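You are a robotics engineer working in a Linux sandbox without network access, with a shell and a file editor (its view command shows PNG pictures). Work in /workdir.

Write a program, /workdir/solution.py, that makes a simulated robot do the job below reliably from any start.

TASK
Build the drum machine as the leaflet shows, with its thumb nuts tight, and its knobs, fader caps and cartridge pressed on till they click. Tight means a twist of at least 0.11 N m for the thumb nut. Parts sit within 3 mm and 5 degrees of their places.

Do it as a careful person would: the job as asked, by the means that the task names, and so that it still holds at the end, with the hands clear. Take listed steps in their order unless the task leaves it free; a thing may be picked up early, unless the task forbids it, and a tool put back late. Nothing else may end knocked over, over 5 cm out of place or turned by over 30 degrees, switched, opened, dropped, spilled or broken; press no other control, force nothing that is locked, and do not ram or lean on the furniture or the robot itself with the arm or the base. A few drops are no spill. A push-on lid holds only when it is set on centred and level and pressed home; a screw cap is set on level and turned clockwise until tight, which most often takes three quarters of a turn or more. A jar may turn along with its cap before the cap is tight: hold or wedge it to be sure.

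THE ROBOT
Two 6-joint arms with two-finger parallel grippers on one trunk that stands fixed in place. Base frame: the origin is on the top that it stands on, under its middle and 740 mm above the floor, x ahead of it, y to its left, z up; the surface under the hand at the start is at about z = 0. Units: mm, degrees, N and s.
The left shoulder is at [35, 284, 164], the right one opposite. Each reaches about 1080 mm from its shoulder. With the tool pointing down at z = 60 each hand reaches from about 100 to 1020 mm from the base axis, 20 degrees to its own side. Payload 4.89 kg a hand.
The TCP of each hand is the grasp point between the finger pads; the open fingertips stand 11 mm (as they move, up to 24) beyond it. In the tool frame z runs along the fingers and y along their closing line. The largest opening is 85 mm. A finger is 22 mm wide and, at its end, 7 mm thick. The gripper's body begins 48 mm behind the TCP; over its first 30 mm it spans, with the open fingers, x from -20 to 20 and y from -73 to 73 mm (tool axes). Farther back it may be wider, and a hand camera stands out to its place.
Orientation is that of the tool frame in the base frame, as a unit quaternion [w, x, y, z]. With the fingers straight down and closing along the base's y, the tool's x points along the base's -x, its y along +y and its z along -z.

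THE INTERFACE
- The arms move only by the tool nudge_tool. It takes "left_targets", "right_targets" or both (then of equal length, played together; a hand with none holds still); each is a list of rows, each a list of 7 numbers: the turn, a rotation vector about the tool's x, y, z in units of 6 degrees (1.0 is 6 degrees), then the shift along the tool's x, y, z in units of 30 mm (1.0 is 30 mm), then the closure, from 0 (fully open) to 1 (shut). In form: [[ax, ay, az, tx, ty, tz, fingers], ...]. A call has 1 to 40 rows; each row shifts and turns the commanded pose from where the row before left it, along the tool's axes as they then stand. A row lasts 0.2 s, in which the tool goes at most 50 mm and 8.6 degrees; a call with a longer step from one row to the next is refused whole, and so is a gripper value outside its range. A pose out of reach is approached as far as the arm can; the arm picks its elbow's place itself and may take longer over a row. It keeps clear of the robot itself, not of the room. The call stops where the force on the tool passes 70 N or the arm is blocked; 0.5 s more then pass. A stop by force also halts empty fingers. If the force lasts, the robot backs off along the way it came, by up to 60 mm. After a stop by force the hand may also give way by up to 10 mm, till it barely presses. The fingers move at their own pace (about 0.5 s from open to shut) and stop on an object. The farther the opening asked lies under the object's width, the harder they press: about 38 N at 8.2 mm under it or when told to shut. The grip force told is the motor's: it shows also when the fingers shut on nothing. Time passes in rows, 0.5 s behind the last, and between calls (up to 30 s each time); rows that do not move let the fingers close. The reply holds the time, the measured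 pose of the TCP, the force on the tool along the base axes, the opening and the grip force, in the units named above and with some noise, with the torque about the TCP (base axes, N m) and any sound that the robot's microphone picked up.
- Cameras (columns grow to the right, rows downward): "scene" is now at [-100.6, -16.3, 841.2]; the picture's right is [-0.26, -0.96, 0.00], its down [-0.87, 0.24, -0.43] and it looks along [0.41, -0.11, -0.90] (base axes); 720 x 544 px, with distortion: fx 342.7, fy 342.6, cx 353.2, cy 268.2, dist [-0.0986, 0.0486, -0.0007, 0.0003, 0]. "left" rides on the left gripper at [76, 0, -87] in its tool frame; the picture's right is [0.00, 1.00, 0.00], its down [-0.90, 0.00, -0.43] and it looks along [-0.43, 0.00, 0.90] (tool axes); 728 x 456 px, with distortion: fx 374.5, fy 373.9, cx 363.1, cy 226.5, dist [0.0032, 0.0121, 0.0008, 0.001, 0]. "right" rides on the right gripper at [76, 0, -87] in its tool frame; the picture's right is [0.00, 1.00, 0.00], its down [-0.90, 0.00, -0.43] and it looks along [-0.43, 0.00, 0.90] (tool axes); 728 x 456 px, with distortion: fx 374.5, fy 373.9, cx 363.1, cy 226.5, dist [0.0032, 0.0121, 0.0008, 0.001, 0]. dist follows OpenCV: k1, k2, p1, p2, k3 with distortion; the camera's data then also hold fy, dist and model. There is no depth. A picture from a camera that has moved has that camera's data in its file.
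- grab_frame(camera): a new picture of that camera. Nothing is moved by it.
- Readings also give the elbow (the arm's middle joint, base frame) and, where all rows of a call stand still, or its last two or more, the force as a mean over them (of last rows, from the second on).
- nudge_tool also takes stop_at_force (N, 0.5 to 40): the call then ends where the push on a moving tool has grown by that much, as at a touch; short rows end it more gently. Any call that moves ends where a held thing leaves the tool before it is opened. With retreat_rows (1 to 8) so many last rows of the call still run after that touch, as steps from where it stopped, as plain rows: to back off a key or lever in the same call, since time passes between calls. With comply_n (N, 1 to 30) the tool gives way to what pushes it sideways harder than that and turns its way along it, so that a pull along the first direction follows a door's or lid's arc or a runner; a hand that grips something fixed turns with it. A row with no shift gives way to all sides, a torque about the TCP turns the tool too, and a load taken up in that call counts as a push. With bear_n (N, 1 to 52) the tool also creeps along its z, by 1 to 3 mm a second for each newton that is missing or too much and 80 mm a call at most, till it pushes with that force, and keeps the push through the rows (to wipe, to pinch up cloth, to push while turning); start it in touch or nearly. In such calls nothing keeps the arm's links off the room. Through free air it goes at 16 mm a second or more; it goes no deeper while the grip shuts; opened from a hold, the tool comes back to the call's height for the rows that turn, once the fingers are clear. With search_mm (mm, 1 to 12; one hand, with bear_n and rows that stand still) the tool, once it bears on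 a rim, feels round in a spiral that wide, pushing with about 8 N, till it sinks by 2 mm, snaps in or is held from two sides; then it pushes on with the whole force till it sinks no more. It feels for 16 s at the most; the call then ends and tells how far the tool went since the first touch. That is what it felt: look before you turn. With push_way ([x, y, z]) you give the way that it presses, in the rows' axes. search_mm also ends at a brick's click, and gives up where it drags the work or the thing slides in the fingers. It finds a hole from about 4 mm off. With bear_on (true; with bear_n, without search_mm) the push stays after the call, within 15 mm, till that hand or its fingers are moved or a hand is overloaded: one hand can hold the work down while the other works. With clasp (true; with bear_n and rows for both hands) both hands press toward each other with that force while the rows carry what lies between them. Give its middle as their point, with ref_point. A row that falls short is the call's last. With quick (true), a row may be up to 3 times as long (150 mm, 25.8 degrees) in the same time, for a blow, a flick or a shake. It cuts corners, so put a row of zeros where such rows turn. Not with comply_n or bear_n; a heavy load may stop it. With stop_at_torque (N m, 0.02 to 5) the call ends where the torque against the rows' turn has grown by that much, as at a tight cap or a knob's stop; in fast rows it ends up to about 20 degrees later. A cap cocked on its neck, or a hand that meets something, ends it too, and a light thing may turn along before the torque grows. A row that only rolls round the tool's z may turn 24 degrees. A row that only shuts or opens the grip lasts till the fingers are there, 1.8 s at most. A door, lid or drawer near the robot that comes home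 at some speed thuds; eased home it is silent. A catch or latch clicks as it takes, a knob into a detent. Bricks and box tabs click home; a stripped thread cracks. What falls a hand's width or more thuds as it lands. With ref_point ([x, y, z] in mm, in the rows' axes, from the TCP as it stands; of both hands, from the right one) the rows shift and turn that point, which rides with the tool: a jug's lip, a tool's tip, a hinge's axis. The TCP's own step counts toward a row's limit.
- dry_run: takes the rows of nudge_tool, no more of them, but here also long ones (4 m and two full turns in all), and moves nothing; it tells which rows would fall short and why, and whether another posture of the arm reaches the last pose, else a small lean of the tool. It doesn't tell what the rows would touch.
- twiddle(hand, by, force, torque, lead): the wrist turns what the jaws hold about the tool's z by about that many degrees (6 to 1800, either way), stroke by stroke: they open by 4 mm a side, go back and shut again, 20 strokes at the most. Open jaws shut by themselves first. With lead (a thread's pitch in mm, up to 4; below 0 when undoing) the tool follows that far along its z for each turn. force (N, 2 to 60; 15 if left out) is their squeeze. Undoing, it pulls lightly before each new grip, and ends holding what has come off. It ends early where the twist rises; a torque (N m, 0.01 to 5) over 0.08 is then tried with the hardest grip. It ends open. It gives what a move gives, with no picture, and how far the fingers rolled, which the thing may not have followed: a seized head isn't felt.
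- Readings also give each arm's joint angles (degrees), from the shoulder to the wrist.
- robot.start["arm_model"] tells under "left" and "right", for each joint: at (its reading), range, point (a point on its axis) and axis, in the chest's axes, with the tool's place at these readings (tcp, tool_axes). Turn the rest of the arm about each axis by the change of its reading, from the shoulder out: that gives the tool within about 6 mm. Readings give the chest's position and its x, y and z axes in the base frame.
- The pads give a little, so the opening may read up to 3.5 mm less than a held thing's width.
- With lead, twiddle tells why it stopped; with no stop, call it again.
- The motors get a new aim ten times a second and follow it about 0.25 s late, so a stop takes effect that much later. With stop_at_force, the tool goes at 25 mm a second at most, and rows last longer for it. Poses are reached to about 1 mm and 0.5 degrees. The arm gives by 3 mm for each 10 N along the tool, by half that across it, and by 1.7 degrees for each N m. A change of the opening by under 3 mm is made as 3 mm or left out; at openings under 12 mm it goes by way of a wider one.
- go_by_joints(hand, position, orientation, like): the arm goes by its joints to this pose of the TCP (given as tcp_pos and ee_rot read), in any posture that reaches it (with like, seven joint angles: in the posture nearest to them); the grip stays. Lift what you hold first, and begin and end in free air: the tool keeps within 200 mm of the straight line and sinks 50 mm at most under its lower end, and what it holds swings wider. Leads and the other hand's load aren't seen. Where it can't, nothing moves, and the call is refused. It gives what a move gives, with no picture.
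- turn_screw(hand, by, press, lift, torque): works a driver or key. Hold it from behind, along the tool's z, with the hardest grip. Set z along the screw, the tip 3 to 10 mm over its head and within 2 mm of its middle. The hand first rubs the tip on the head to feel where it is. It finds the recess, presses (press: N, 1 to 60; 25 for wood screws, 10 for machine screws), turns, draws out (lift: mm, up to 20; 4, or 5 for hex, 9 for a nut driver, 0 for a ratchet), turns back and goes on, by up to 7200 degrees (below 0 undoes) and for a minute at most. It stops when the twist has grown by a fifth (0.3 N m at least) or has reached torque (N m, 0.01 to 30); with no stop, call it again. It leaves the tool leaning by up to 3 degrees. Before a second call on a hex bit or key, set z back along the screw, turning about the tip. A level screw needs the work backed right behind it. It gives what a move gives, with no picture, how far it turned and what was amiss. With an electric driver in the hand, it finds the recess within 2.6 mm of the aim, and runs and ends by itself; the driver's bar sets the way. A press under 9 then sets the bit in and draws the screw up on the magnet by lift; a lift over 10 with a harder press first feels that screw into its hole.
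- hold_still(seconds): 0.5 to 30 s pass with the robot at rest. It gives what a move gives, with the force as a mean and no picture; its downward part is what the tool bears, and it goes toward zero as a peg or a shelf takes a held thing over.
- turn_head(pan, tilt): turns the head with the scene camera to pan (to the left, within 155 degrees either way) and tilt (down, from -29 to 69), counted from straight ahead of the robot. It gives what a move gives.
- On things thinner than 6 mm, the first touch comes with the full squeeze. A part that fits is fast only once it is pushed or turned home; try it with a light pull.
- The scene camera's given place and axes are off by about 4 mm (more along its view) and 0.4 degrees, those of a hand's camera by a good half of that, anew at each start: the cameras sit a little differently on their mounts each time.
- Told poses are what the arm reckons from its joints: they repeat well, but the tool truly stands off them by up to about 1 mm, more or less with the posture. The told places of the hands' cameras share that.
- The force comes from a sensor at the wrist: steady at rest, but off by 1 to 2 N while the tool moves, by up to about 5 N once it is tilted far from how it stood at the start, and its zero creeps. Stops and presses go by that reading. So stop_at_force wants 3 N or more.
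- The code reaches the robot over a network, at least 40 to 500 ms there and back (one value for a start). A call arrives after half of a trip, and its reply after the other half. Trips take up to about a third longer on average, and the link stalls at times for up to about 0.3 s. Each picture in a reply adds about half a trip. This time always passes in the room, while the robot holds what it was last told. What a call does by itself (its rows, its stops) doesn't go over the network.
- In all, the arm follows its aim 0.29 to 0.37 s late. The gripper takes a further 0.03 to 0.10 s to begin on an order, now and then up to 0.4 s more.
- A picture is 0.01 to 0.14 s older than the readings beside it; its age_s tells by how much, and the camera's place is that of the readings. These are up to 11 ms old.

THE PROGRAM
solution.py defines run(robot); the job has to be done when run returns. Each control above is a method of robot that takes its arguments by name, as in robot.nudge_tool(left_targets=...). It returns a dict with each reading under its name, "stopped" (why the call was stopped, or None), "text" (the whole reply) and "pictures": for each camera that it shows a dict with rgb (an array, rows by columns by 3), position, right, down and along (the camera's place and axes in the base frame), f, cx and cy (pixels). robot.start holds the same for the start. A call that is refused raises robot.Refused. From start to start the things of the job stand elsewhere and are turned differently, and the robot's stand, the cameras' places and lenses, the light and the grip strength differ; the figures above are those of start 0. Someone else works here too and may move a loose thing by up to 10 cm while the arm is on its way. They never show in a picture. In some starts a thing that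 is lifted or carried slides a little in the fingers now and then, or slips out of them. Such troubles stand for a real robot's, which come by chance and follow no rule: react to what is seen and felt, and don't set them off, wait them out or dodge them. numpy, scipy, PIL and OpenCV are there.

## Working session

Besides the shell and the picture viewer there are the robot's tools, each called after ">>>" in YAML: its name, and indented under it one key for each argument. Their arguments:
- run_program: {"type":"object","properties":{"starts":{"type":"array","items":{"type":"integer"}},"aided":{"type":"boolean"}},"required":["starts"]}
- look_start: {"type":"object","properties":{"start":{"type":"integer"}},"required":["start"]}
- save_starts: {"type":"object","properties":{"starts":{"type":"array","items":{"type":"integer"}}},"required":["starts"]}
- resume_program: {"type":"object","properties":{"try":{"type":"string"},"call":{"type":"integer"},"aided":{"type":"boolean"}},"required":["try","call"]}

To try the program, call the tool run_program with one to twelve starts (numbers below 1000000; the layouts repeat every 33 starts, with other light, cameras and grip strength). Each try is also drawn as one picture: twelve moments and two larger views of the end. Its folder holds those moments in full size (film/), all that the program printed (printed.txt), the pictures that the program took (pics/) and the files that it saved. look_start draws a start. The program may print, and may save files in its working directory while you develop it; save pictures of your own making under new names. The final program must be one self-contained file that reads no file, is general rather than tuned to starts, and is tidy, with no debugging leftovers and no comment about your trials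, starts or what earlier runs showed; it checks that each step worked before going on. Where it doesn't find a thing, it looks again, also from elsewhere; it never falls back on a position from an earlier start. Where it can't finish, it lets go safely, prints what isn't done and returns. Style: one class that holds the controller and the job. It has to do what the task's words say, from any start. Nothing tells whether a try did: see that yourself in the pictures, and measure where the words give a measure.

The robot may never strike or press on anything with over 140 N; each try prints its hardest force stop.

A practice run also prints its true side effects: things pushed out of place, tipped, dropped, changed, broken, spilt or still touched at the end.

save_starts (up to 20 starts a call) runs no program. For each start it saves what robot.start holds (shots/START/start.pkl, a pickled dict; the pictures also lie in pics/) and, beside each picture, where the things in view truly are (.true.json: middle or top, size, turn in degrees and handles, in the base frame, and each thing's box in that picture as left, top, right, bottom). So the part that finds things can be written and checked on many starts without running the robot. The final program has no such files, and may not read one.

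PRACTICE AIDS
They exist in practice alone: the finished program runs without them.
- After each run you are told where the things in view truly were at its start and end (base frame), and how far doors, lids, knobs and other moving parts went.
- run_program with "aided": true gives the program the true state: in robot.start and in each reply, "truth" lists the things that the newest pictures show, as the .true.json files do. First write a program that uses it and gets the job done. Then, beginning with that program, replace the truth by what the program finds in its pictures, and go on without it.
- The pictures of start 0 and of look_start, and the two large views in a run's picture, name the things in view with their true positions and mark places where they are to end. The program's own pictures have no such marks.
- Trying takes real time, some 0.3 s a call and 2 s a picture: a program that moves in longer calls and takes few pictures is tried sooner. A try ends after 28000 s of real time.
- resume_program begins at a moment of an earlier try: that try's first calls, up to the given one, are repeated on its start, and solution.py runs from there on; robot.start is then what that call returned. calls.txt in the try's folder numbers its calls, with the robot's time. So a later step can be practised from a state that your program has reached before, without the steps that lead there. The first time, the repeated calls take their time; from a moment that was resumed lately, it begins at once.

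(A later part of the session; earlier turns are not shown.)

```bash
cd /workdir && sed -n 960,1450p solution.py
```

```text
            angle = np.radians(lean(pose @ tool))
            past = min(5.0, (height - floor - 2 - 11 * np.sin(angle)) / np.cos(angle))
            grips.append(grip_at(tool @ shift(z=past - tip_reach(width)), width, 0.2 * abs(slant) + 30 * abs(y), 6))
    return grips


def rough_grips(part):
    """The ways to take a part from above just as it lies, best across its narrowest."""
    spans = [np.ptp(corners_of(part.kind, turn(z=-yaw) @ part.pose)[:, 1]) for yaw in range(180)]
    grips = []
    for yaw in np.argmin(spans) + np.arange(0, 360, 15):
        frame = inverse(part.pose) @ turn(z=yaw) @ DOWN
        corners = corners_of(part.kind, inverse(frame))
        middle, width = (corners.max(0) + corners.min(0)) / 2, round(spans[yaw % 180])
        for back, tilt in ((0, 0), (-5, 0), (5, 0), (0, -18), (0, 18), (0, -32), (0, 32)):
            past = min(6, np.ptp(corners[:, 2]) / 2 - 2 - 11 * np.sin(np.radians(abs(tilt))))
            pose = frame @ shift(*middle) @ shift(back) @ turn(y=tilt) @ shift(z=past - tip_reach(width))
            grips.append(grip_at(pose, width, 15 + 1.5 * (width - min(spans)) + abs(back) + 0.4 * abs(tilt), width / 2))
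    return grips


def set_down_poses(kind, spots, attitude=STANDING, cost=0.0):
    """Poses on the table in which a part has this attitude, each with the cost."""
    low = corners_of(kind, attitude)[:, 2].min()
    return [(flat(*spot, yaw, -low) @ attitude, cost) for spot in spots for yaw in range(0, 360, 30)]


def tipped_poses(kind, spots, grip, tips):
    """Poses on the table, tipped by these angles about the line along which the fingers close."""
    return [(pose, cost) for tip in tips
            for pose, cost in set_down_poses(kind, spots, turn(*tip * grip[:3, 1]), 0.03 * (abs(tip) % 90) ** 2)
            if (pose @ grip)[2, 2] < -0.2]


def placed(pose, blocks):
    return [apply(pose, corners) for corners in blocks]


def part_blocks(part):
    with_holder = part.kind == "cartridge" and lean(part.pose) < 30 and part.pose[2, 3] < 10
    return placed(part.pose, SHAPES[part.kind] + ([HOLDER_BLOCK] if with_holder else []))


def beside_base(pose):
    return np.hypot(pose[0, 3] - ARM_BASE[0], abs(pose[1, 3]) + ARM_BASE[1]) < 145


def stand_off(pose):
    """The pose down to which the hand is lowered on its way to this one; beside an arm's base it closes in aslant."""
    return pose @ shift(z=-25) if beside_base(pose) else pose


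def above(pose):
    return at_height(stand_off(pose), CARRY)


def eye_above(pose):
    """Where the hand's camera is before the hand goes down to this pose."""
    return apply(above(pose), MOUNT[:3, 3])


def pose_cost(hand, pose, opening, room):
    """The cost of lowering the hand from the carrying height to this pose."""
    cost, off = crowding(room, bulk(hand, pose, opening)), stand_off(pose)
    poses, margin = [pose, above(pose)], 2
    if beside_base(pose):
        cost = max(cost, crowding(room, bulk(hand, off, opening)))
        poses, margin = poses + [off, at_height(off, 70), at_height(off, 105)], -6
    return cost + reach_cost(hand, poses, margin) if cost < 200 else np.inf


def plan_carry(part, grips, goals, room, idle=(), sweep=(0,)):
    """The cheapest hand, grip and goal for carrying a part, or None.

    At the goal the hand must roll through sweep. Grips like those that have failed on this part cost more."""
    costs, best = {}, None

    def cost_at(hand, pose, opening):
        key = hand, opening, (pose.round(2) + 0.0).tobytes()
        if key not in costs:
            costs[key] = pose_cost(hand, pose, opening, room)
        return costs[key]

    for grip, hand in itertools.product(grips, HANDS):
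        pick = part.pose @ grip.pose
        fixed = grip.cost + 4 * (hand in idle)
        fixed += sum(max(0.0, 70 - np.linalg.norm(eye_above(pick) - eye)) for eye in part.failed)
        if best is not None and fixed >= best.cost:
            continue
        pick_cost = cost_at(hand, pick, grip.width + 12)
        for goal, goal_cost in goals:
            cost, limit = fixed + pick_cost + goal_cost, 150 if best is None else best.cost
            if cost < limit:
                cost += max(cost_at(hand, goal @ grip.pose @ turn(z=roll), grip.width + 6) for roll in sweep)
            if cost < limit:
                cost += 0.02 * abs(arm_joints(hand, pick)[5] - arm_joints(hand, goal @ grip.pose)[5])
            if cost < limit:
                best = SimpleNamespace(part=part, hand=hand, grip=grip.pose, width=grip.width, play=grip.play,
                                       goal=goal, cost=cost, pick_cost=pick_cost, seat=None)
    return best


def cheapest(plans):
    return min((plan for plan in plans if plan is not None), key=lambda plan: plan.cost, default=None)


def with_onward_costs(kind, goals, room, extra):
    """The goals, at which a part does not stand yet, with the cost of taking it there to stand it up."""
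    def onward(pose):
        return min((pose_cost(hand, pose @ grip.pose, grip.width + 12, room)
                    for grip in tumbled_grips(kind, pose, (-15, 15)) for hand in HANDS
                    if grip.pose[2, 2] < 0 < grip.pose[2, 0]), default=0)

    return [(pose, cost + extra + onward(pose)) for pose, cost in goals]


def plan_standing_up(part, room, idle):
    """A plan that stands a part on a free spot, or else lays it on its side or at least in the open; or None."""
    kind, spots = part.kind, free_spots(room)
    if part.pose[2, 2] > 0.96:
        grips, plan = [], plan_carry(part, upright_grips(kind), set_down_poses(kind, spots), room, idle)
    else:
        grips, tips = tumbled_grips(kind, part.pose), (0, -10, 10, -20, 20)
        plan = cheapest(plan_carry(part, [grip], tipped_poses(kind, spots, grip.pose, tips), room, idle)
                        for grip in grips)
    if plan is not None and plan.cost < 30:
        return plan
    for grip in grips:
        goals = with_onward_costs(kind, tipped_poses(kind, spots[:2], grip.pose, (-90, 90, -105, 105)), room, 20)
        plan = cheapest([plan, plan_carry(part, [grip], goals, room, idle)])
    if plan is not None and plan.cost < 60:
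        return plan
    goals = with_onward_costs(kind, set_down_poses(kind, spots[:2], shift(*-part.pose[:3, 3]) @ part.pose), room, 30)
    return cheapest([plan, plan_carry(part, rough_grips(part), goals, room, idle)])


# ---------------------------------------------------------------- carrying the panel
# Held at a handle's corner, with the bar and the whole of one leg between the fingers, the panel hangs from one hand.
# It sags by a few degrees till the leg's foot lies against one finger and the bar against the other. It is carried
# with the held leg's side tipped down, so that its weight keeps the bar on that finger.

PANEL_CARRY, HANDLE_WIDTH, GENTLY = 85.0, 9.5, {"step": 10.0, "angle": 2.0}
PANEL_GRIPS = [
    SimpleNamespace(pick=flat(131 * x, 23 * y, yaw, 27.5) @ DOWN, tip=turn(x=-12 * y),
                    hang=shift(132 * x, 23 * y, 27.8) @ turn(y=4.2 * x, z=-1.3 * x * y) @ turn(z=yaw) @ DOWN)
    for x in (-1, 1) for y in (-1, 1) for yaw in (90, 270)]
PANEL_OFFSETS = ((0, 0, 0), (0, 0, 0), (0, 1, 0), (0, -1, 0), (1, 0, 0), (-1, 0, 0), (0, 0, 0.4), (0, 0, -0.4))
PANEL_POINTS = frame_edges(0, 0, -10, 145, 85, pitch=15)[:, :3]
PANEL_CAPSULES = np.array([[-145, y, 0, 145, y, 0, 4] for y in (-83, 0, 83)]
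                          + [[x, -half, z, x, half, z, 5] for side in (-1, 1)
                             for x, half, z in ((side * 143, 85, 0), (side * 131, 30, 31))], float)


def lies_flat(panel):
    return panel[2, 3] < 8 and lean(panel) < 2


def panel_ways(start, end):
    """Ways for the panel through the air: either way round, turning early or late, and more or less far out."""
    spin, t = wrap(heading(end) - heading(start)), np.linspace(0, 1, 15)[:, None]
    for aside in ((0, 0), (20, 25), (45, 0)):
        a, b = start[:2, 3] + aside, end[:2, 3]
        bends = [((a + b) / 2 + [out, 0], abs(out)) for out in (0, 80, 160, 260, -80)] + [([b[0] + 120, a[1]], 200)]
        for angle, (bend, detour), (first, last) in itertools.product((spin, spin - np.copysign(360, spin)), bends,
                                                                      ((0, 1), (0, 0.6), (0.4, 1), (0.25, 0.75))):
            spots = (1 - t) ** 2 * a + 2 * t * (1 - t) * bend + t ** 2 * b
            yaws = heading(start) + angle * np.clip((t[:, 0] - first) / (last - first), 0, 1)
            yield (0.01 * (abs(angle) + detour) + 0.1 * sum(aside),
                   [flat(*spot, yaw, PANEL_CARRY) for spot, yaw in zip(spots, yaws)])


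def panel_body(pose):
    return np.hstack([apply(pose, PANEL_CAPSULES[:, :6].reshape(-1, 3)).reshape(-1, 6), PANEL_CAPSULES[:, 6:]])


def panel_way_cost(hand, grip, way, room):
    """The cost of a way for the arm that holds the panel by this grip."""
    gaps, roll, bodies = [], None, []
    for pose in way:
        own = own_clearance(hand, pose @ grip)
        if own < 2:
            return np.inf
        joints = arm_joints(hand, pose @ grip)
        if roll is not None and abs(joints[5] - roll) > 90:
            return np.inf
        arm, plate, roll = capsules(hand, joints), panel_body(pose), joints[5]
        gaps.append(min(own, gap(plate, np.vstack([arm[7:], MAST]))) + 10)
        bodies += [arm, plate]
    gaps.append(max(gap(np.vstack(bodies), parked) for parked in PARKED_BODIES[other_hand(hand)]))
    if min(gaps) <= 5:
        return np.inf
    return sum(max(0.0, 35 - free) for free in gaps) + max(crowding(room, bulk(hand, pose @ grip, 30)) for pose in way)


def plan_panel(start, end, room):
    """The cheapest hand, grip and way for taking the panel from start to end, or None.

    A panel that leans holds better by the lower leg of a handle."""
    ways = sorted(((cost + max(crowding(room, apply(pose, PANEL_POINTS)) for pose in way), way)
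                   for cost, way in panel_ways(start, end)), key=lambda pair: pair[0])
    best = None
    for hand, grip in itertools.product(HANDS, PANEL_GRIPS):
        upper_leg = 15 * max(0.0, start[2, 1] * grip.pick[1, 3])
        ends = upper_leg + pose_cost(hand, start @ grip.pick, 30, room) + reach_cost(hand, [end @ grip.hang])
        for cost, way in ways:
            if ends + cost >= (best.cost if best else 300):
                break
            way = [pose @ grip.tip for pose in way]
            cost += ends + panel_way_cost(hand, grip.hang, way, room)
            if cost < (best.cost if best else 300):
                best = SimpleNamespace(hand=hand, pick=grip.pick, hang=grip.hang, grip=grip.hang, way=way, end=end,
                                       width=HANDLE_WIDTH, play=4, cost=cost)
    return best


# ---------------------------------------------------------------- the controller and the job

SURVEY = (("right", 400, -270, 0), ("right", 330, -560, -90), ("right", 250, -190, 180),
          ("left", 400, 140, 0), ("left", 250, 150, 180))
SEARCH = (("right", 440, -40, 0), ("left", 440, 120, 40), ("right", 430, -400, -30), ("left", 380, 300, 0),
          ("right", 330, -120, 90), ("left", 300, 60, -90), ("right", 300, -700, -90), ("left", 240, 20, 0),
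          ("right", 240, -120, 0), ("right", 400, -560, 0))


class DrumMachineBuilder:
    """Drives the two arms and builds the drum machine."""

    def __init__(self, robot):
        self.robot, self.reading, self.sounds = robot, robot.start, ""
        self.aim = {hand: self.tool(hand) for hand in HANDS}
        self.opening = dict.fromkeys(HANDS, 85.0)
        self.mount, self.wood = dict.fromkeys(HANDS, MOUNT), {}
        self.bare, self.clutter = np.zeros(MAP_SIZE, bool), np.zeros(MAP_SIZE, bool)
        self.case = self.panel = self.held = None
        self.case_seen = self.panel_on = False
        self.loose, self.fitted = [], []

    # ------------------------------------------------------------ moving

    def tool(self, hand):
        w, x, y, z = self.reading[hand + "_ee_rot"]
        pose = shift(*self.reading[hand + "_tcp_pos"])
        pose[:3, :3] = Rotation.from_quat([x, y, z, w]).as_matrix()
        return pose

    def width(self, hand):
        return self.reading[hand + "_width"]

    def listen(self, reading):
        self.reading = reading
        self.sounds += str(reading.get("heard", ""))

    def move(self, hand, poses, opening=None, step=45.0, angle=8.0, **options):
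        """Moves through the poses and tells whether the hand got to the last one unhindered."""
        if opening is not None:
            self.opening[hand] = opening
        steps = steps_along(self.aim[hand], poses, step, angle) or [self.aim[hand]]
        for first in range(0, len(steps), 39):
            path = [self.aim[hand], *steps[first:first + 39]]
            rows = [row_between(a, b, self.opening[hand]) for a, b in zip(path, path[1:] + path[-1:])]
            self.listen(self.robot.nudge_tool(**{hand + "_targets": rows}, **options))
            if not (self.reading["stopped"] or options or self.is_at(hand, path[-1], 2)):
                self.listen(self.robot.nudge_tool(**{hand + "_targets": rows[-1:] * 2}))
            if self.reading["stopped"] or "bear_n" in options or not self.is_at(hand, path[-1], 4):
                self.aim[hand] = self.tool(hand)
                return False
            self.aim[hand] = path[-1]
        return True

    def is_at(self, hand, pose, tolerance):
        return max(apart(pose, self.tool(hand))) < tolerance

    def grip(self, hand, opening):
        self.move(hand, [], opening)

    def feel(self, hand, goal, force=6.0, slack=0.0, step=5.0):
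        """Goes slowly toward goal and tells whether it got there without a touch.

        A stop further than slack from the goal counts only if it comes again at the same place."""
        force += lean(goal) / 25
        left = np.inf
        for _ in range(4):
            if self.move(hand, [goal], step=step, angle=2.0, stop_at_force=force):
                return True
            before, left = left, apart(goal, self.aim[hand])[0]
            if left < slack or before - left < 1.5:
                break
        return False

    def line_up(self, hand, goal):
        """Goes to goal by feel and takes out the sideways error that the joints leave."""
        if not self.feel(hand, goal):
            return False
        for _ in range(3):
            error = (goal - self.tool(hand))[:2, 3]
            if np.linalg.norm(error) < 0.25:
                break
            self.move(hand, [shift(*0.8 * error) @ self.aim[hand]])
        return True

    def rise(self, hand, height=CARRY):
        if self.aim[hand][2, 3] < height - 1:
            self.move(hand, [raised(self.aim[hand], 6), at_height(self.aim[hand], height)], step=25.0)

    def parked(self):
        return [hand for hand in HANDS if self.aim[hand][2, 3] > 500]

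    def make_way(self, hand, poses, loads=()):
        """Parks the other arm where it is clear of this one at these poses, and of what it carries."""
        other = other_hand(hand)
        body = np.vstack([body_at(hand, [pose for pose in poses if arm_joints(hand, pose) is not None]), *loads])
        merits = [min(gap(body, parked), 40) + 15 * (apart(self.aim[other], park)[0] < 10)
                  for park, parked in zip(PARKS[other], PARKED_BODIES[other])]
        park = PARKS[other][int(np.argmax(merits))]
        if apart(self.aim[other], park)[0] >= 10:
            self.rise(other)
            self.fly(other, park)

    def turn_back(self, hand, way, **pace):
        """Goes back along a way from where the hand has come to a stop on it."""
        self.move(hand, way[:max(nearest_on(way, self.aim[hand]), 1)][::-1], **pace)

    def fly(self, hand, goal, opening=None):
        """Goes through the air to goal and tells whether it got there with its load; if hindered, it turns back."""
        other, held = other_hand(hand), self.width(hand) if opening is None else 0.0
        way = way_through_air(hand, self.aim[hand], goal, self.room(), body_at(other, [self.aim[other]]))
        arrived = self.move(hand, way[1:], opening)
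        if not (arrived or self.reading["stopped"]):
            arrived = self.move(hand, way[min(nearest_on(way, self.aim[hand]) + 1, len(way) - 1):])
        if self.width(hand) < held - 4:
            return False
        if not arrived:
            self.turn_back(hand, way)
        return arrived

    def travel(self, hand, goal, opening=None, then=()):
        """Takes the hand to goal, with the other arm out of its way and clear of the poses that it then goes on to."""
        self.make_way(hand, [goal, at_height(goal, 280), *then, *(route(hand, self.aim[hand], goal) or [])])
        if not self.fly(hand, goal, opening):
            return False
        error = inverse(goal) @ self.tool(hand)
        self.aim[hand] = nudged(goal, 0.5 * np.r_[error[:3, 3], rotvec(error)])
        return True

    # ------------------------------------------------------------ seeing

    def look(self, hand):
        picture = self.robot.grab_frame(camera=hand)["pictures"][hand]
        tool = told_pose(picture) @ inverse(MOUNT)
        tool[:3, 3] = self.reading[hand + "_tcp_pos"]
        view = make_view(picture, tool @ self.mount[hand])
        view.tool, view.hidden = tool, covered(view, placed(tool, hand_blocks(self.width(hand))))
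        self.wood[hand] = weigh_colours(view, self.wood.get(hand))
        return view

    def fitted_blocks(self):
        return [corners for part in self.fitted for corners in placed(part.pose, SHAPES[part.kind])]

    def blocks(self, without=None, parts=True):
        """The known things as blocks, but for the one that is to be taken."""
        things = [(part, part_blocks(part)) for part in self.loose if parts]
        things += [] if self.case is None else [(self.case, placed(self.case, CASE_BLOCKS + self.fitted_blocks()))]
        things += [] if self.panel is None else [(self.panel, placed(self.panel, PANEL_BLOCKS))]
        return [corners for thing, blocks in things for corners in blocks if thing is not without]

    def room(self, without=None):
        return map_room(self.bare, self.clutter, self.blocks(without), self.blocks())

    def parts_in(self, view):
        """The parts that a view shows on the table, clear of the machine and of the other kit."""
        unit_blocks = self.blocks(parts=False)
        behind = covered(view, unit_blocks, 0)
        return [part for part in find_parts(view) if part.merit > 0.45 and sample(behind, [part.pixel]).item() < 0.5
                and sample(stamp(unit_blocks) + self.clutter, cells(part.pose[None, :3, 3]), 1).item() == 0]

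    def take_stock(self, view):
        """Brings the map and the list of loose parts up to date with a view."""
        bare = bare_table(view)
        self.bare |= bare
        for part in self.loose:
            part.seen = False
        for found in self.parts_in(view):
            near = [part for part in self.loose if part.colour == found.colour and not part.seen
                    and apart(part.pose, found.pose)[0] < 20]
            if not near:
                found.failed = []
                self.loose.append(found)
            part = near[0] if near else found
            if found.scale > 0.8 * part.scale or apart(part.pose, found.pose)[0] > 5 or found.kind != part.kind:
                vars(part).update(vars(found), pose=nearest_alike(found.kind, found.pose, part.pose))
            part.seen = True
        self.loose = [part for part in self.loose if part.seen or sample(
            bare, cells(apply(part.pose, block(3, 3, 5, 9)))).mean() < 0.8]

    def scout(self, hand, x, y, yaw):
        """Looks over the table from on high."""
        if not self.travel(hand, flat(x, y, yaw, 330) @ DOWN, 0):
            return
        view = self.look(hand)
        if not self.case_seen:
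            self.find_case(view)
        if not self.panel_on:
            panel = find_loose_panel(view)
            self.panel = panel.pose if panel else self.panel
        self.take_stock(view)

    def lookouts(self, near):
        """Places to look from: first over the points in near, then all the others, the nearer ones first."""
        def distance(place):
            return min((np.linalg.norm(apply(flat(*place[1:]), [110, 0, 0])[:2] - point) for point in near), default=0)

        close = [("left" if y > 100 else "right", np.clip(x - 110, 250, 400), y, 0) for x, y in near]
        for hand, x, y, yaw in close + sorted(SEARCH + SURVEY, key=distance):
            yield hand, x, max(y, table_end(self.bare) + 150), yaw

    def search(self, find, near=()):
        """Looks from one place after another till find() gives something; gives that, or None."""
        for place in self.lookouts(near):
            found = find()
            if found:
                return found
            self.scout(*place)
        return find()

    def locate_case(self):
        if not self.search(lambda: self.case_seen):
            raise RuntimeError("the case was not found")

    def find_case(self, view, held=()):
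        """Measures the case, or the panel on it, in a view; tells whether that worked."""
        edges, height = (PANEL_EDGES, PANEL_SEAT) if self.panel_on else (CASE_EDGES, 0.0)
        fit = None
        if self.case is not None:
            hidden = view.hidden | covered(view, placed(self.case, self.fitted_blocks()) + list(held))
            fit = refind(view, edges, raised(levelled(self.case), height), [3, 3, 1.5, 0.2, 0.2, 1], hidden)
        fit = fit or find_unit(view, edges, height + PANEL_THICKNESS if self.panel_on else 24, height)
        self.case_seen = fit is not None
        if self.case_seen:
            self.case = raised(fit.pose, -height)
            self.panel = fit.pose if self.panel_on else self.panel
        return self.case_seen

    def calibrate(self, hand):
        """Finds how the hand's camera sits on it, from views of the case from four sides."""
        room, sightings = self.room(), []
        poses = [min((self.case @ flat(x, y, yaw, 170) @ DOWN for x in (0, -60, 60, -110, 110) for y in (0, 40)),
                     key=lambda pose: pose_cost(hand, pose, 0, room)) for yaw in (20, 110, 200, 290)]
        poses = [pose for pose in poses if pose_cost(hand, pose, 0, room) < 60]
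        for pose in sorted(poses, key=lambda pose: arm_joints(hand, pose)[5]):
            if self.travel(hand, pose, 0):
                view = self.look(hand)
                if self.find_case(view):
                    sightings.append((view.tool, inverse(view.pose) @ self.case))
                self.take_stock(view)
        if sightings:
            self.mount[hand] = fit_mount(sightings)

    # ------------------------------------------------------------ looking for a part that has fallen

    def without_known(self, view, colour):
        """The view with all that is known to have this colour hidden."""
        blocks = [corners for part in self.loose if part.colour == colour
                  for corners in placed(part.pose, SHAPES[part.kind])]
        blocks += [corners for part in self.fitted if part.colour == colour
                   for corners in placed(self.case @ part.pose, SHAPES[part.kind])]
        blocks += [] if self.panel is None else placed(self.panel, PANEL_MARKS.get(colour, []))
        blocks += [] if self.panel_on else placed(self.case, CASE_MARKS.get(colour, []))
        view.hidden |= covered(view, blocks)
        board = covered(view, placed(self.case, CASE_BLOCKS[:1]), 0) & (paint_of(view, "green") > 0.42)
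        if colour == "green" and not self.panel_on and board.any():
            view.hidden |= board & ((view.light < np.median(view.light[board]) + 0.25) | (view.tint[..., 0] > -0.7))
        return view

    def floor_at(self, spot):
        """The height of the table, the board or the panel under a spot; None off the table and by the other kit."""
        tops = [(self.case, PANEL_SEAT + PANEL_THICKNESS if self.panel_on else BOARD), (self.panel, PANEL_THICKNESS)]
        for pose, top in tops:
            if pose is not None and (np.abs(apply(inverse(pose), spot)[:2]) < (150, 85)).all():
                return top
        open_table = (spread_out(self.bare.astype(np.uint8), 24) > 0) & ~self.clutter
        return 0.0 if sample(open_table, cells([spot])).item() > 0.5 else None

    def odd_spots(self, view, kind, colour):
        """Where a view shows patches that could be a part of this kind and that nothing known explains."""
        spots = []
        for blob in blobs(self.without_known(view, colour), colour, 3):
            on_machine, on_table = (on_level(view, blob.middle, z)[0] for z in (45, 9))
            spot = on_machine if (self.floor_at(on_machine) or 0) > PANEL_THICKNESS else on_table
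            floor, scale = self.floor_at(spot), scale_at(view, spot)
            if floor is not None and (floor or blob.bare > 0.15) and is_about_as_large(blob, kind, scale):
                spots.append(spot)
```

```bash
cd /workdir && sed -n 1450,1950p solution.py
```

```text
                spots.append(spot)
        return spots

    def views_round(self, spot):
        """Close and clear views of a spot from three sides, by the hand that gets there best."""
        room = self.room()
        wary = SimpleNamespace(tight=spread_out(room.tight, 25), wide=spread_out(room.tight, 40))

        def sides_for(hand):
            options, chosen = [], []
            for side, slant, z in itertools.product(range(0, 360, 30), (-70, -35, 35, 70), (CARRY, 230)):
                pose = flat(*spot[:2], side, z) @ shift(-135) @ turn(z=slant) @ shift(76) @ DOWN
                in_the_way = crowding(room, np.linspace(spot - 7 * UP, apply(pose, MOUNT[:3, 3]), 40)[2:])
                options.append((pose_cost(hand, pose, 0, wary) + min(in_the_way, 80) + 0.3 * (z - CARRY), side, pose))
            for _ in range(3):
                chosen.append(min(options, key=lambda option: option[0]))
                options = [(cost + max(0, 100 - abs(wrap(side - chosen[-1][1]))), side, pose)
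                           for cost, side, pose in options]
            return sum(cost for cost, _, _ in chosen), hand, [pose for cost, _, pose in chosen if cost < 120]

        _, hand, poses = min(map(sides_for, HANDS))
        poses.sort(key=lambda pose: arm_joints(hand, pose)[5])
        return [self.look(hand) for pose in poses if self.travel(hand, pose, 0)]

    def inspect(self, kind, colour, spot):
        """The part at a spot, however it lies, as measured from several sides; or None."""
        sights = [sight(self.without_known(view, colour), kind, colour, spot) for view in self.views_round(spot)]
        sights = [seen for seen in sights if seen is not None]
        if len(sights) < 2:
            return None
        pose, misfit = fit_fallen(sights, kind, spot, self.floor_at(spot))
        floor, low = self.floor_at(corners_of(kind, pose).mean(0)), corners_of(kind, pose)[:, 2].min()
        if floor is None or not -6 < low - floor < 20 or misfit > 0.2 + 0.05 * length_of(kind):
            return None
        return SimpleNamespace(kind=kind, colour=colour, pose=pose, scale=0.0, failed=[])

    def find_fallen(self, kind, colour, point):
        """A part of this kind that is not among the known ones, sought first near a point; or None."""
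        tried = []
        for hand, x, y, yaw in self.lookouts([point]):
            if not self.travel(hand, flat(x, y, yaw, 330) @ DOWN, 0):
                continue
            view = self.look(hand)
            self.find_case(view)
            for spot in sorted(self.odd_spots(view, kind, colour), key=lambda spot: np.linalg.norm(spot[:2] - point)):
                if all(np.linalg.norm(spot[:2] - other[:2]) > 15 for other in tried):
                    tried.append(spot)
                    part = self.inspect(kind, colour, spot)
                    if part is not None:
                        return part
        return None

    # ------------------------------------------------------------ carrying a part

    def plan_part(self, part, seat):
        """A plan that takes the part to its seat or, where that is better, first to a free spot on the table."""
        room, kind = self.room(without=part), part.kind
        goals, idle = [(goal, 0) for goal in alike(kind, self.case @ seat)], self.parked()

        def direct(part):
            if kind == "nut":
                return (plan_carry(part, upright_grips(kind, [0]), goals, room, idle, (0, 40, 80, 120, 160))
                        or plan_carry(part, upright_grips(kind, [0]), goals, room, idle, (0, 40)))
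            return plan_carry(part, upright_grips(kind), goals, room, idle)

        if lean(part.pose) > 30:
            return plan_standing_up(part, room, idle)
        plan = direct(part)
        if plan is not None:
            plan.seat = inverse(self.case) @ plan.goal
        if plan is None or plan.cost > 20:
            grips = upright_grips(kind) + upright_grips(kind, (-12, 12, -24, 24, -36), 5)
            relay = plan_carry(part, grips, set_down_poses(kind, free_spots(room)), room, idle)
            onward = relay and direct(SimpleNamespace(pose=relay.goal, failed=[]))
            if onward:
                relay.cost += onward.cost + 15
                return cheapest([plan, relay])
        return plan

    def take(self, plan):
        """Looks at the part from close by and picks it up; tells whether it is in the hand."""
        hand, part, opening = plan.hand, plan.part, plan.width + 12
        before, part.seen = part.pose, False
        if self.travel(hand, above(before @ plan.grip), opening, [before @ plan.grip]):
            self.take_stock(self.look(hand))
        if part.seen:
            pick, (distance, angle) = part.pose @ plan.grip, apart(before, part.pose)
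            if distance > 8 or angle > 15 or pose_cost(hand, pick, opening, self.room(part)) > plan.pick_cost + 15:
                return False
            self.pick_up(plan)
        part.failed.append(eye_above(before @ plan.grip))
        if self.held is not None or len(part.failed) > 3:
            self.forget(part)
        return self.held is not None

    def pick_up(self, plan):
        """Goes down to the part from above it and lifts it, unless it is fast on the machine."""
        hand, pick = plan.hand, plan.part.pose @ plan.grip
        off = stand_off(pick)
        down = self.move(hand, [at_height(off, CARRY - 25)]) and self.feel(hand, off)
        if down and (off is pick or self.feel(hand, pick)):
            on_machine = (self.floor_at(plan.part.pose[:3, 3]) or 0) > PANEL_THICKNESS
            if self.grasp(plan, plan.part.pose) and on_machine:
                lifted = raised(self.aim[hand], 10)
                if not (self.feel(hand, lifted, 4) or self.feel(hand, lifted, 4)):
                    self.let_go(plan)
        if off is not pick:
            self.move(hand, [at_height(off, self.aim[hand][2, 3] + 20)], step=10.0)
        self.rise(hand)

    def forget(self, part):
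        self.loose = [other for other in self.loose if other is not part]

    def grasp(self, plan, pose):
        """Shuts the fingers on the thing at this pose; opens them again if it is not between them."""
        opening = self.opening[plan.hand]
        plan.grip = inverse(pose) @ self.tool(plan.hand)
        plan.grip[:3, 3] -= plan.grip[:3, 1] * (plan.grip[:3, 1] @ plan.grip[:3, 3])
        self.grip(plan.hand, 0)
        self.held = plan
        if not self.holds(plan):
            self.grip(plan.hand, opening)
        return self.held is not None

    def holds(self, plan):
        if not -plan.play < self.width(plan.hand) - plan.width < 2:
            self.held = None
        return self.held is not None

    def let_go(self, plan):
        self.grip(plan.hand, plan.width + 6)
        self.held = None

    def bring(self, plan, goal):
        """Carries the held part to above goal; tells whether it got there."""
        pose = goal @ plan.grip
        arrived = self.holds(plan) and self.travel(plan.hand, at_height(pose, CARRY), then=[pose])
        return self.holds(plan) and arrived

    def set_down(self, plan, goal=None):
        """Sets the held part on the table, at goal or else where it can; tells whether it was not lost on the way."""
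        hand, part = plan.hand, plan.part
        for _ in range(4):
            if goal is None:
                room = self.room()
                goals = [pose for pose, _ in tipped_poses(part.kind, free_spots(room), plan.grip, (0, -90, 90, 180))]
                goal = min(goals, key=lambda pose: pose_cost(hand, pose @ plan.grip, plan.width + 6, room))
            pose = goal @ plan.grip
            if self.bring(plan, goal) and self.move(hand, [raised(pose, 65)]):
                self.feel(hand, raised(pose, -1), slack=4)
            held, down = self.holds(plan), self.tool(hand)[2, 3] < pose[2, 3] + max(9, 0.4 * length_of(part.kind))
            if held and down:
                self.let_go(plan)
                part.pose, part.scale, part.failed = goal if lean(goal) > 45 else levelled(goal), 0.0, []
                self.loose.append(part)
            self.rise(hand)
            if down or not held:
                return held
            self.clutter |= stamp(placed(goal, SHAPES[part.kind])) > 0
            goal = None
        raise RuntimeError(f"the {part.colour} {part.kind} could not be set down")

    def recover(self, kind, colour, point):
        """Finds a part that has gone astray near a point and stands it on the table; tells whether that worked."""
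        failed = []
        for _ in range(8):
            part = self.find_fallen(kind, colour, point)
            if part is None:
                break
            on_table = corners_of(kind, part.pose)[:, 2].min() < 4 and self.floor_at(part.pose[:3, 3]) == 0
            if on_table and part.pose[2, 2] > 0.9:
                part.pose = levelled(part.pose)
                self.loose.append(part)
                return True
            part.failed = failed
            plan = plan_standing_up(part, self.room(), self.parked())
            if plan is None:
                break
            pick = part.pose @ plan.grip
            if self.travel(plan.hand, above(pick), plan.width + 12, [pick]):
                self.pick_up(plan)
            failed = [*failed[-3:], eye_above(pick)]
            if self.held is not None:
                self.set_down(plan, plan.goal)
                self.forget(part)
                failed = []
            point = self.aim[plan.hand][:2, 3]
        return False

    # ------------------------------------------------------------ fitting a part

    def hover(self, plan):
        """Brings the held part over its seat and measures the case from there or higher up; tells if that worked."""
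        hand = plan.hand

        def measure(height):
            self.rise(hand, height)
            held = placed(self.tool(hand) @ inverse(plan.grip), SHAPES[plan.part.kind])
            return self.find_case(self.look(hand), held)

        for _ in range(3):
            before = self.case
            if not (self.bring(plan, before @ plan.seat) and (measure(0) or measure(300))):
                break
            if max(apart(before, self.case)) < 6:
                return True
            if pose_cost(hand, self.case @ plan.seat @ plan.grip, plan.width + 6, self.room()) > 150:
                break
        return False

    def bear(self, hand, force, **options):
        """Presses straight down."""
        way = [float(value) for value in -self.aim[hand][2, :3]]
        self.move(hand, [self.aim[hand]] * 5, bear_n=force, push_way=way, **options)

    def insert(self, plan):
        """Feels the held part into its fit; tells whether it went in."""
        hand, rule, goal = plan.hand, KINDS[plan.part.kind], self.case @ plan.seat @ plan.grip

        def height():
            return self.tool(hand)[2, 3] - goal[2, 3] - rule.rest

        self.sounds = ""
        self.move(hand, [at_height(goal, CARRY - 20)])
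        if not self.line_up(hand, raised(goal, rule.rim + 12)):
            return False
        self.feel(hand, raised(self.aim[hand], -rule.rim - 15), 5, slack=rule.rest + 6)
        if not self.holds(plan) or (height() < 2.5 and not rule.snaps):
            return self.holds(plan)
        self.bear(hand, 25 if rule.snaps else 8, search_mm=3)
        sank = "snap" in self.sounds or "two sides" in (self.reading["stopped"] or "")
        return self.holds(plan) and (sank or height() < (7 if plan.part.kind == "pad" else 2.5))

    def twiddle(self, hand, turns, **options):
        """Turns a nut clockwise, or back, for as many strokes as one call takes; gives by how many turns."""
        self.listen(self.robot.twiddle(hand=hand, by=360 * turns, lead=float(np.copysign(PITCH, turns)), **options))
        self.aim[hand], self.opening[hand] = self.tool(hand), self.width(hand)
        return abs(float(self.reading.get("fingers rolled", 0))) / 360

    def screw_down(self, plan):
        """Turns the nut on its stud till it is tight; where the fingers slip, a lower twist that is enough will do."""
        hand, turns = plan.hand, 0.0
        self.line_up(hand, at_height(self.tool(hand), (self.case @ plan.seat @ plan.grip)[2, 3] + KINDS["nut"].rest))
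        for limit, torque in ((7.2, 0.2), (8.0, 0.16), (8.8, 0.14)):
            while turns < limit - 0.1:
                turns += max(0.3, self.twiddle(hand, min(5.0, limit - turns), torque=torque))
                if "torque asked" in (self.reading["stopped"] or ""):
                    return True
        return False

    def touch_top(self, plan):
        """Sets the shut fingertips on the part and gives how far its top stands over where it belongs."""
        hand, top = plan.hand, length_of(plan.part.kind)
        pose = self.aim[hand].copy()
        pose[:3, 3] = apply(self.case @ plan.seat, [0, 0, top]) - tip_reach(0) * pose[:3, 2]
        pose = raised(pose, 11 * np.sin(np.radians(lean(pose))))
        over = max(pose[2, 3] + 20, self.aim[hand][2, 3] + 3)
        self.move(hand, [at_height(self.aim[hand], over + 2), at_height(pose, over)], step=15.0)
        self.grip(hand, 0)
        self.feel(hand, raised(pose, -6), 4, slack=8)
        return self.tool(hand)[2, 3] - pose[2, 3]

    def make_fast(self, plan):
        """Lets go of the part and screws or presses it home; gives whether it is home, and how high it stands."""
        kind = plan.part.kind
        self.let_go(plan)
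        tight = kind != "nut" or self.screw_down(plan)
        self.let_go(plan)
        excess = self.touch_top(plan)
        if KINDS[kind].snaps and -3 < excess < 9 and (excess > 1 or "snap" not in self.sounds):
            self.bear(plan.hand, 32)
            excess = self.touch_top(plan)
        return tight and -3 < excess < 2, excess

    def take_off(self, plan, excess):
        """Takes a part that is not home off its fit again; tells whether it is in the hand."""
        hand, pose = plan.hand, raised(self.case @ plan.seat, max(excess, 0))
        self.move(hand, [raised(self.aim[hand], 10)])
        self.travel(hand, at_height(pose @ plan.grip, CARRY), plan.width + (6 if excess < 2 else 10))
        if self.line_up(hand, pose @ plan.grip) and self.grasp(plan, pose) and plan.part.kind == "nut":
            turns = max(excess, 0) / PITCH
            while turns < 7.5:
                turns += max(0.3, self.twiddle(hand, max(-5.0, turns - 7.6), force=25))
            self.grip(hand, 0)
        self.move(hand, [raised(self.aim[hand], 25)], step=5.0)
        return self.holds(plan)

    def fell_on_seat(self, plan):
        """Feels whether a part that has slipped out right over its seat has dropped onto it."""
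        aside = np.linalg.norm((self.aim[plan.hand] - self.case @ plan.seat @ plan.grip)[:2, 3])
        return aside < 15 and not self.holds(plan) and self.touch_top(plan) > KINDS[plan.part.kind].rest - 4.5

    def put_on(self, plan):
        """Takes the held part to its seat on the machine and makes it fast; tells whether that worked.

        A pad that has dropped into its well feels the same on any side, so it is taken out again to be looked at."""
        for _ in range(3):
            over = self.hover(plan)
            went_in = over and self.insert(plan)
            fell = not went_in and self.fell_on_seat(plan)
            if went_in or fell:
                home, excess = self.make_fast(plan)
                if home and (went_in or plan.part.kind != "pad"):
                    self.rise(plan.hand)
                    self.fitted.append(SimpleNamespace(kind=plan.part.kind, colour=plan.part.colour, pose=plan.seat))
                    return True
                self.take_off(plan, excess)
            self.rise(plan.hand)
            if fell or not over:
                break
        if self.holds(plan):
            self.set_down(plan)
        return False

    def fit_part(self, kind, colour, seat):
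        def known():
            return [part for part in self.loose if (part.kind, part.colour) == (kind, colour)]

        def best_plan():
            return (cheapest(self.plan_part(part, seat) for part in known() if lean(part.pose) < 30)
                    or cheapest(self.plan_part(part, seat) for part in known() if lean(part.pose) >= 30))

        last, vain_searches = [], 0
        for _ in range(14):
            self.locate_case()
            plan = self.search(best_plan, [part.pose[:2, 3] for part in known()] + last)
            if plan is None:
                vain_searches += 1
                for part in known():
                    self.forget(part)
                if vain_searches > 2 or not self.recover(kind, colour, (last or [self.case[:2, 3]])[0]):
                    raise RuntimeError(f"no {colour} {kind} was found that a hand can carry")
                continue
            taken = self.take(plan)
            if taken and plan.seat is not None and self.put_on(plan):
                return
            astray = taken and (plan.seat is not None or not self.set_down(plan, plan.goal))
            last = [self.aim[plan.hand][:2, 3]]
            if astray:
                self.forget(plan.part)
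                self.recover(kind, colour, last[0])
        raise RuntimeError(f"the {colour} {kind} did not go on")

    # ------------------------------------------------------------ the panel

    def find_panel(self, view):
        """Measures the loose panel in a view; tells whether that worked."""
        tipping = 0.2 if lies_flat(self.panel) else 2.0
        fit = refind(view, PANEL_EDGES, self.panel, [3, 3, 1.5, tipping, tipping, 1]) or find_loose_panel(view)
        self.panel = fit.pose if fit else None
        return fit is not None

    def panel_in_hand(self, plan):
        """Measures how the held panel hangs in the hand; gives its pose, or None if it has swung away or is gone."""
        view = self.look(plan.hand)
        fit = find_held_panel(view, plan.grip)
        if not self.holds(plan) or fit is None:
            return None
        plan.grip = plan.grip @ inverse(fit.pose) @ view.tool
        return view.tool @ inverse(plan.grip) if apart(plan.grip, plan.hang)[1] < 9 else None

    def take_panel(self, plan):
        """Measures the case, then the panel, and grips the panel; tells whether it is in the hand."""
        hand, case, panel = plan.hand, self.case, self.panel
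        if lies_flat(panel) and not (self.travel(hand, at_height(case @ plan.grip, CARRY), 30)
                                     and self.find_case(self.look(hand)) and max(apart(case, self.case)) < 8):
            return False
        over = raised(panel @ plan.pick, CARRY - plan.pick[2, 3])
        if not (self.travel(hand, over, 30, [pose @ plan.grip for pose in plan.way])
                and self.find_panel(self.look(hand)) and max(apart(panel, self.panel)) < 8):
            return False
        pick = (levelled(self.panel) if lies_flat(self.panel) else self.panel) @ plan.pick
        self.make_way(hand, [pose @ plan.grip for pose in plan.way], map(panel_body, plan.way))
        self.move(hand, [at_height(pick, over[2, 3] - 15)])
        if self.line_up(hand, raised(pick, 6)):
            self.grip(hand, 15)
            self.feel(hand, raised(self.aim[hand], -12), 4, slack=8)
            self.grip(hand, 0)
            self.held = plan
        if not self.holds(plan):
            self.leave_panel(plan)
        return self.held is not None

    def carry_panel(self, plan, *legs):
        """Carries the panel along these legs of a way, with a look after each; tells whether it still hangs well."""
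        return all(self.move(plan.hand, [pose @ plan.grip for pose in leg], **GENTLY)
                   and self.panel_in_hand(plan) is not None for leg in legs)

    def lay_panel(self, plan):
        """Lowers the panel onto the case's studs and shafts; if it does not go over them, takes it back."""
        hand, seat = plan.hand, at_height(levelled(self.case), self.case[2, 3] + PANEL_SEAT)
        for x, y, yaw in PANEL_OFFSETS:
            if not self.carry_panel(plan, [raised(seat, 35)]):
                return
            self.line_up(hand, seat @ flat(x, y, yaw, 21) @ plan.grip)
            self.feel(hand, raised(self.aim[hand], -25), slack=7, step=2.0)
            pose = self.panel_in_hand(plan)
            if pose is None or apply(inverse(seat) @ pose, [(*stud, 0) for stud in STUDS])[:, 2].max() < 12:
                return
        self.carry_panel(plan, [raised(seat, 35)], plan.way[::-1], [at_height(levelled(self.panel), 25)])

    def leave_panel(self, plan):
        """Lowers the panel, if it is held, till it rests; lifts the hand off it and looks where it lies."""
        hand = plan.hand
        if self.holds(plan):
            self.feel(hand, at_height(self.aim[hand], plan.pick[2, 3] - 1), slack=100)
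        self.grip(hand, 19)
        self.held, self.panel = None, self.tool(hand) @ inverse(plan.grip)
        self.rise(hand)
        self.find_panel(self.look(hand))

    def move_panel(self, plan):
        """Takes the panel along its way, to the case if it lay flat on the table, and leaves it there."""
        to_case, way = lies_flat(self.panel), plan.way
        if self.take_panel(plan):
            self.move(plan.hand, [raised(self.aim[plan.hand], 25)], **GENTLY)
            if self.carry_panel(plan, way[:1], way[1:6], way[6:11], way[11:]):
                if to_case:
                    self.lay_panel(plan)
                else:
                    self.carry_panel(plan, [raised(plan.end, 25)])
            self.leave_panel(plan)

    def fit_panel(self):
        """A panel that has come to lie askew goes back to its place on the table before it is tried again."""
        def best_plan():
            if self.panel is None:
                return None
            end = raised(self.case, PANEL_SEAT) if lies_flat(self.panel) else home
            return plan_panel(self.panel, end, self.room(without=self.panel))

        if not self.search(lambda: self.panel is not None):
            raise RuntimeError("the panel was not found")
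        home = levelled(self.panel)
        self.bare |= spread_out(stamp(placed(home, PANEL_BLOCKS)), 10) > 0
        for attempt in range(12):
            if self.panel is not None and lies_flat(self.panel):
                self.locate_case()
            plan = self.search(best_plan, [(self.case + home)[:2, 3] / 2])
            if plan is None:
                raise RuntimeError("the panel was not found where a hand can carry it")
            if plan.cost > 20 and attempt == 0:
                self.scout("right", 300, max(self.panel[1, 3], table_end(self.bare) + 150), -90)
            else:
                self.move_panel(plan)
            if self.panel is not None and max(apart(raised(self.case, PANEL_SEAT), self.panel)) < 3:
                self.panel_on = True
                return
        raise RuntimeError("the panel did not go on")

    # ------------------------------------------------------------ the job

    def survey(self):
        for hand in HANDS:
            back = self.aim[hand].copy()
            back[0, 3], back[2, 3] = min(back[0, 3], 420), 380
            self.move(hand, [back], 0)
        for place in SURVEY:
            self.scout(*place)
        self.locate_case()
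        self.clutter = other_work(self.bare, self.blocks())
        for hand in HANDS[::-1]:
            self.calibrate(hand)

    def steps(self):
        yield "survey", self.survey
        for (x, colour), y in itertools.product(zip(COLUMNS, COLOURS), WELL_ROWS):
            yield f"{colour} pad", functools.partial(self.fit_part, "pad", colour, shift(x, y, BOARD))
        yield "panel", self.fit_panel
        for x, y in STUDS:
            yield "thumb nut", functools.partial(self.fit_part, "nut", "yellow", shift(x, y, 37))
        for x, colour in zip(COLUMNS, COLOURS):
            yield f"{colour} knob", functools.partial(self.fit_part, "knob", colour, shift(x, POT_ROW, 38))
        for x, y in LEVERS:
            yield "fader cap", functools.partial(self.fit_part, "cap", "black", flat(x, y, 90, 38))
        yield "cartridge", functools.partial(self.fit_part, "cartridge", "orange", shift(*SOCKET, 12.7))

    def clear_away(self):
        """Lowers what is still held till it rests, lets go of it and lifts both hands clear."""
        if self.held is not None:
            self.feel(self.held.hand, at_height(self.aim[self.held.hand], 0))
            self.let_go(self.held)
        for hand in HANDS:
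            self.rise(hand, 260)

    def build(self):
        steps = list(self.steps())
        try:
            while steps:
                steps[0][1]()
                del steps[0]
        except (RuntimeError, self.robot.Refused) as trouble:
            print(f"Stopped: {trouble}. Not done: {', '.join(name for name, _ in steps)}.")
        else:
            print("The drum machine is built.")
        self.clear_away()


def run(robot):
    DrumMachineBuilder(robot).build()
```

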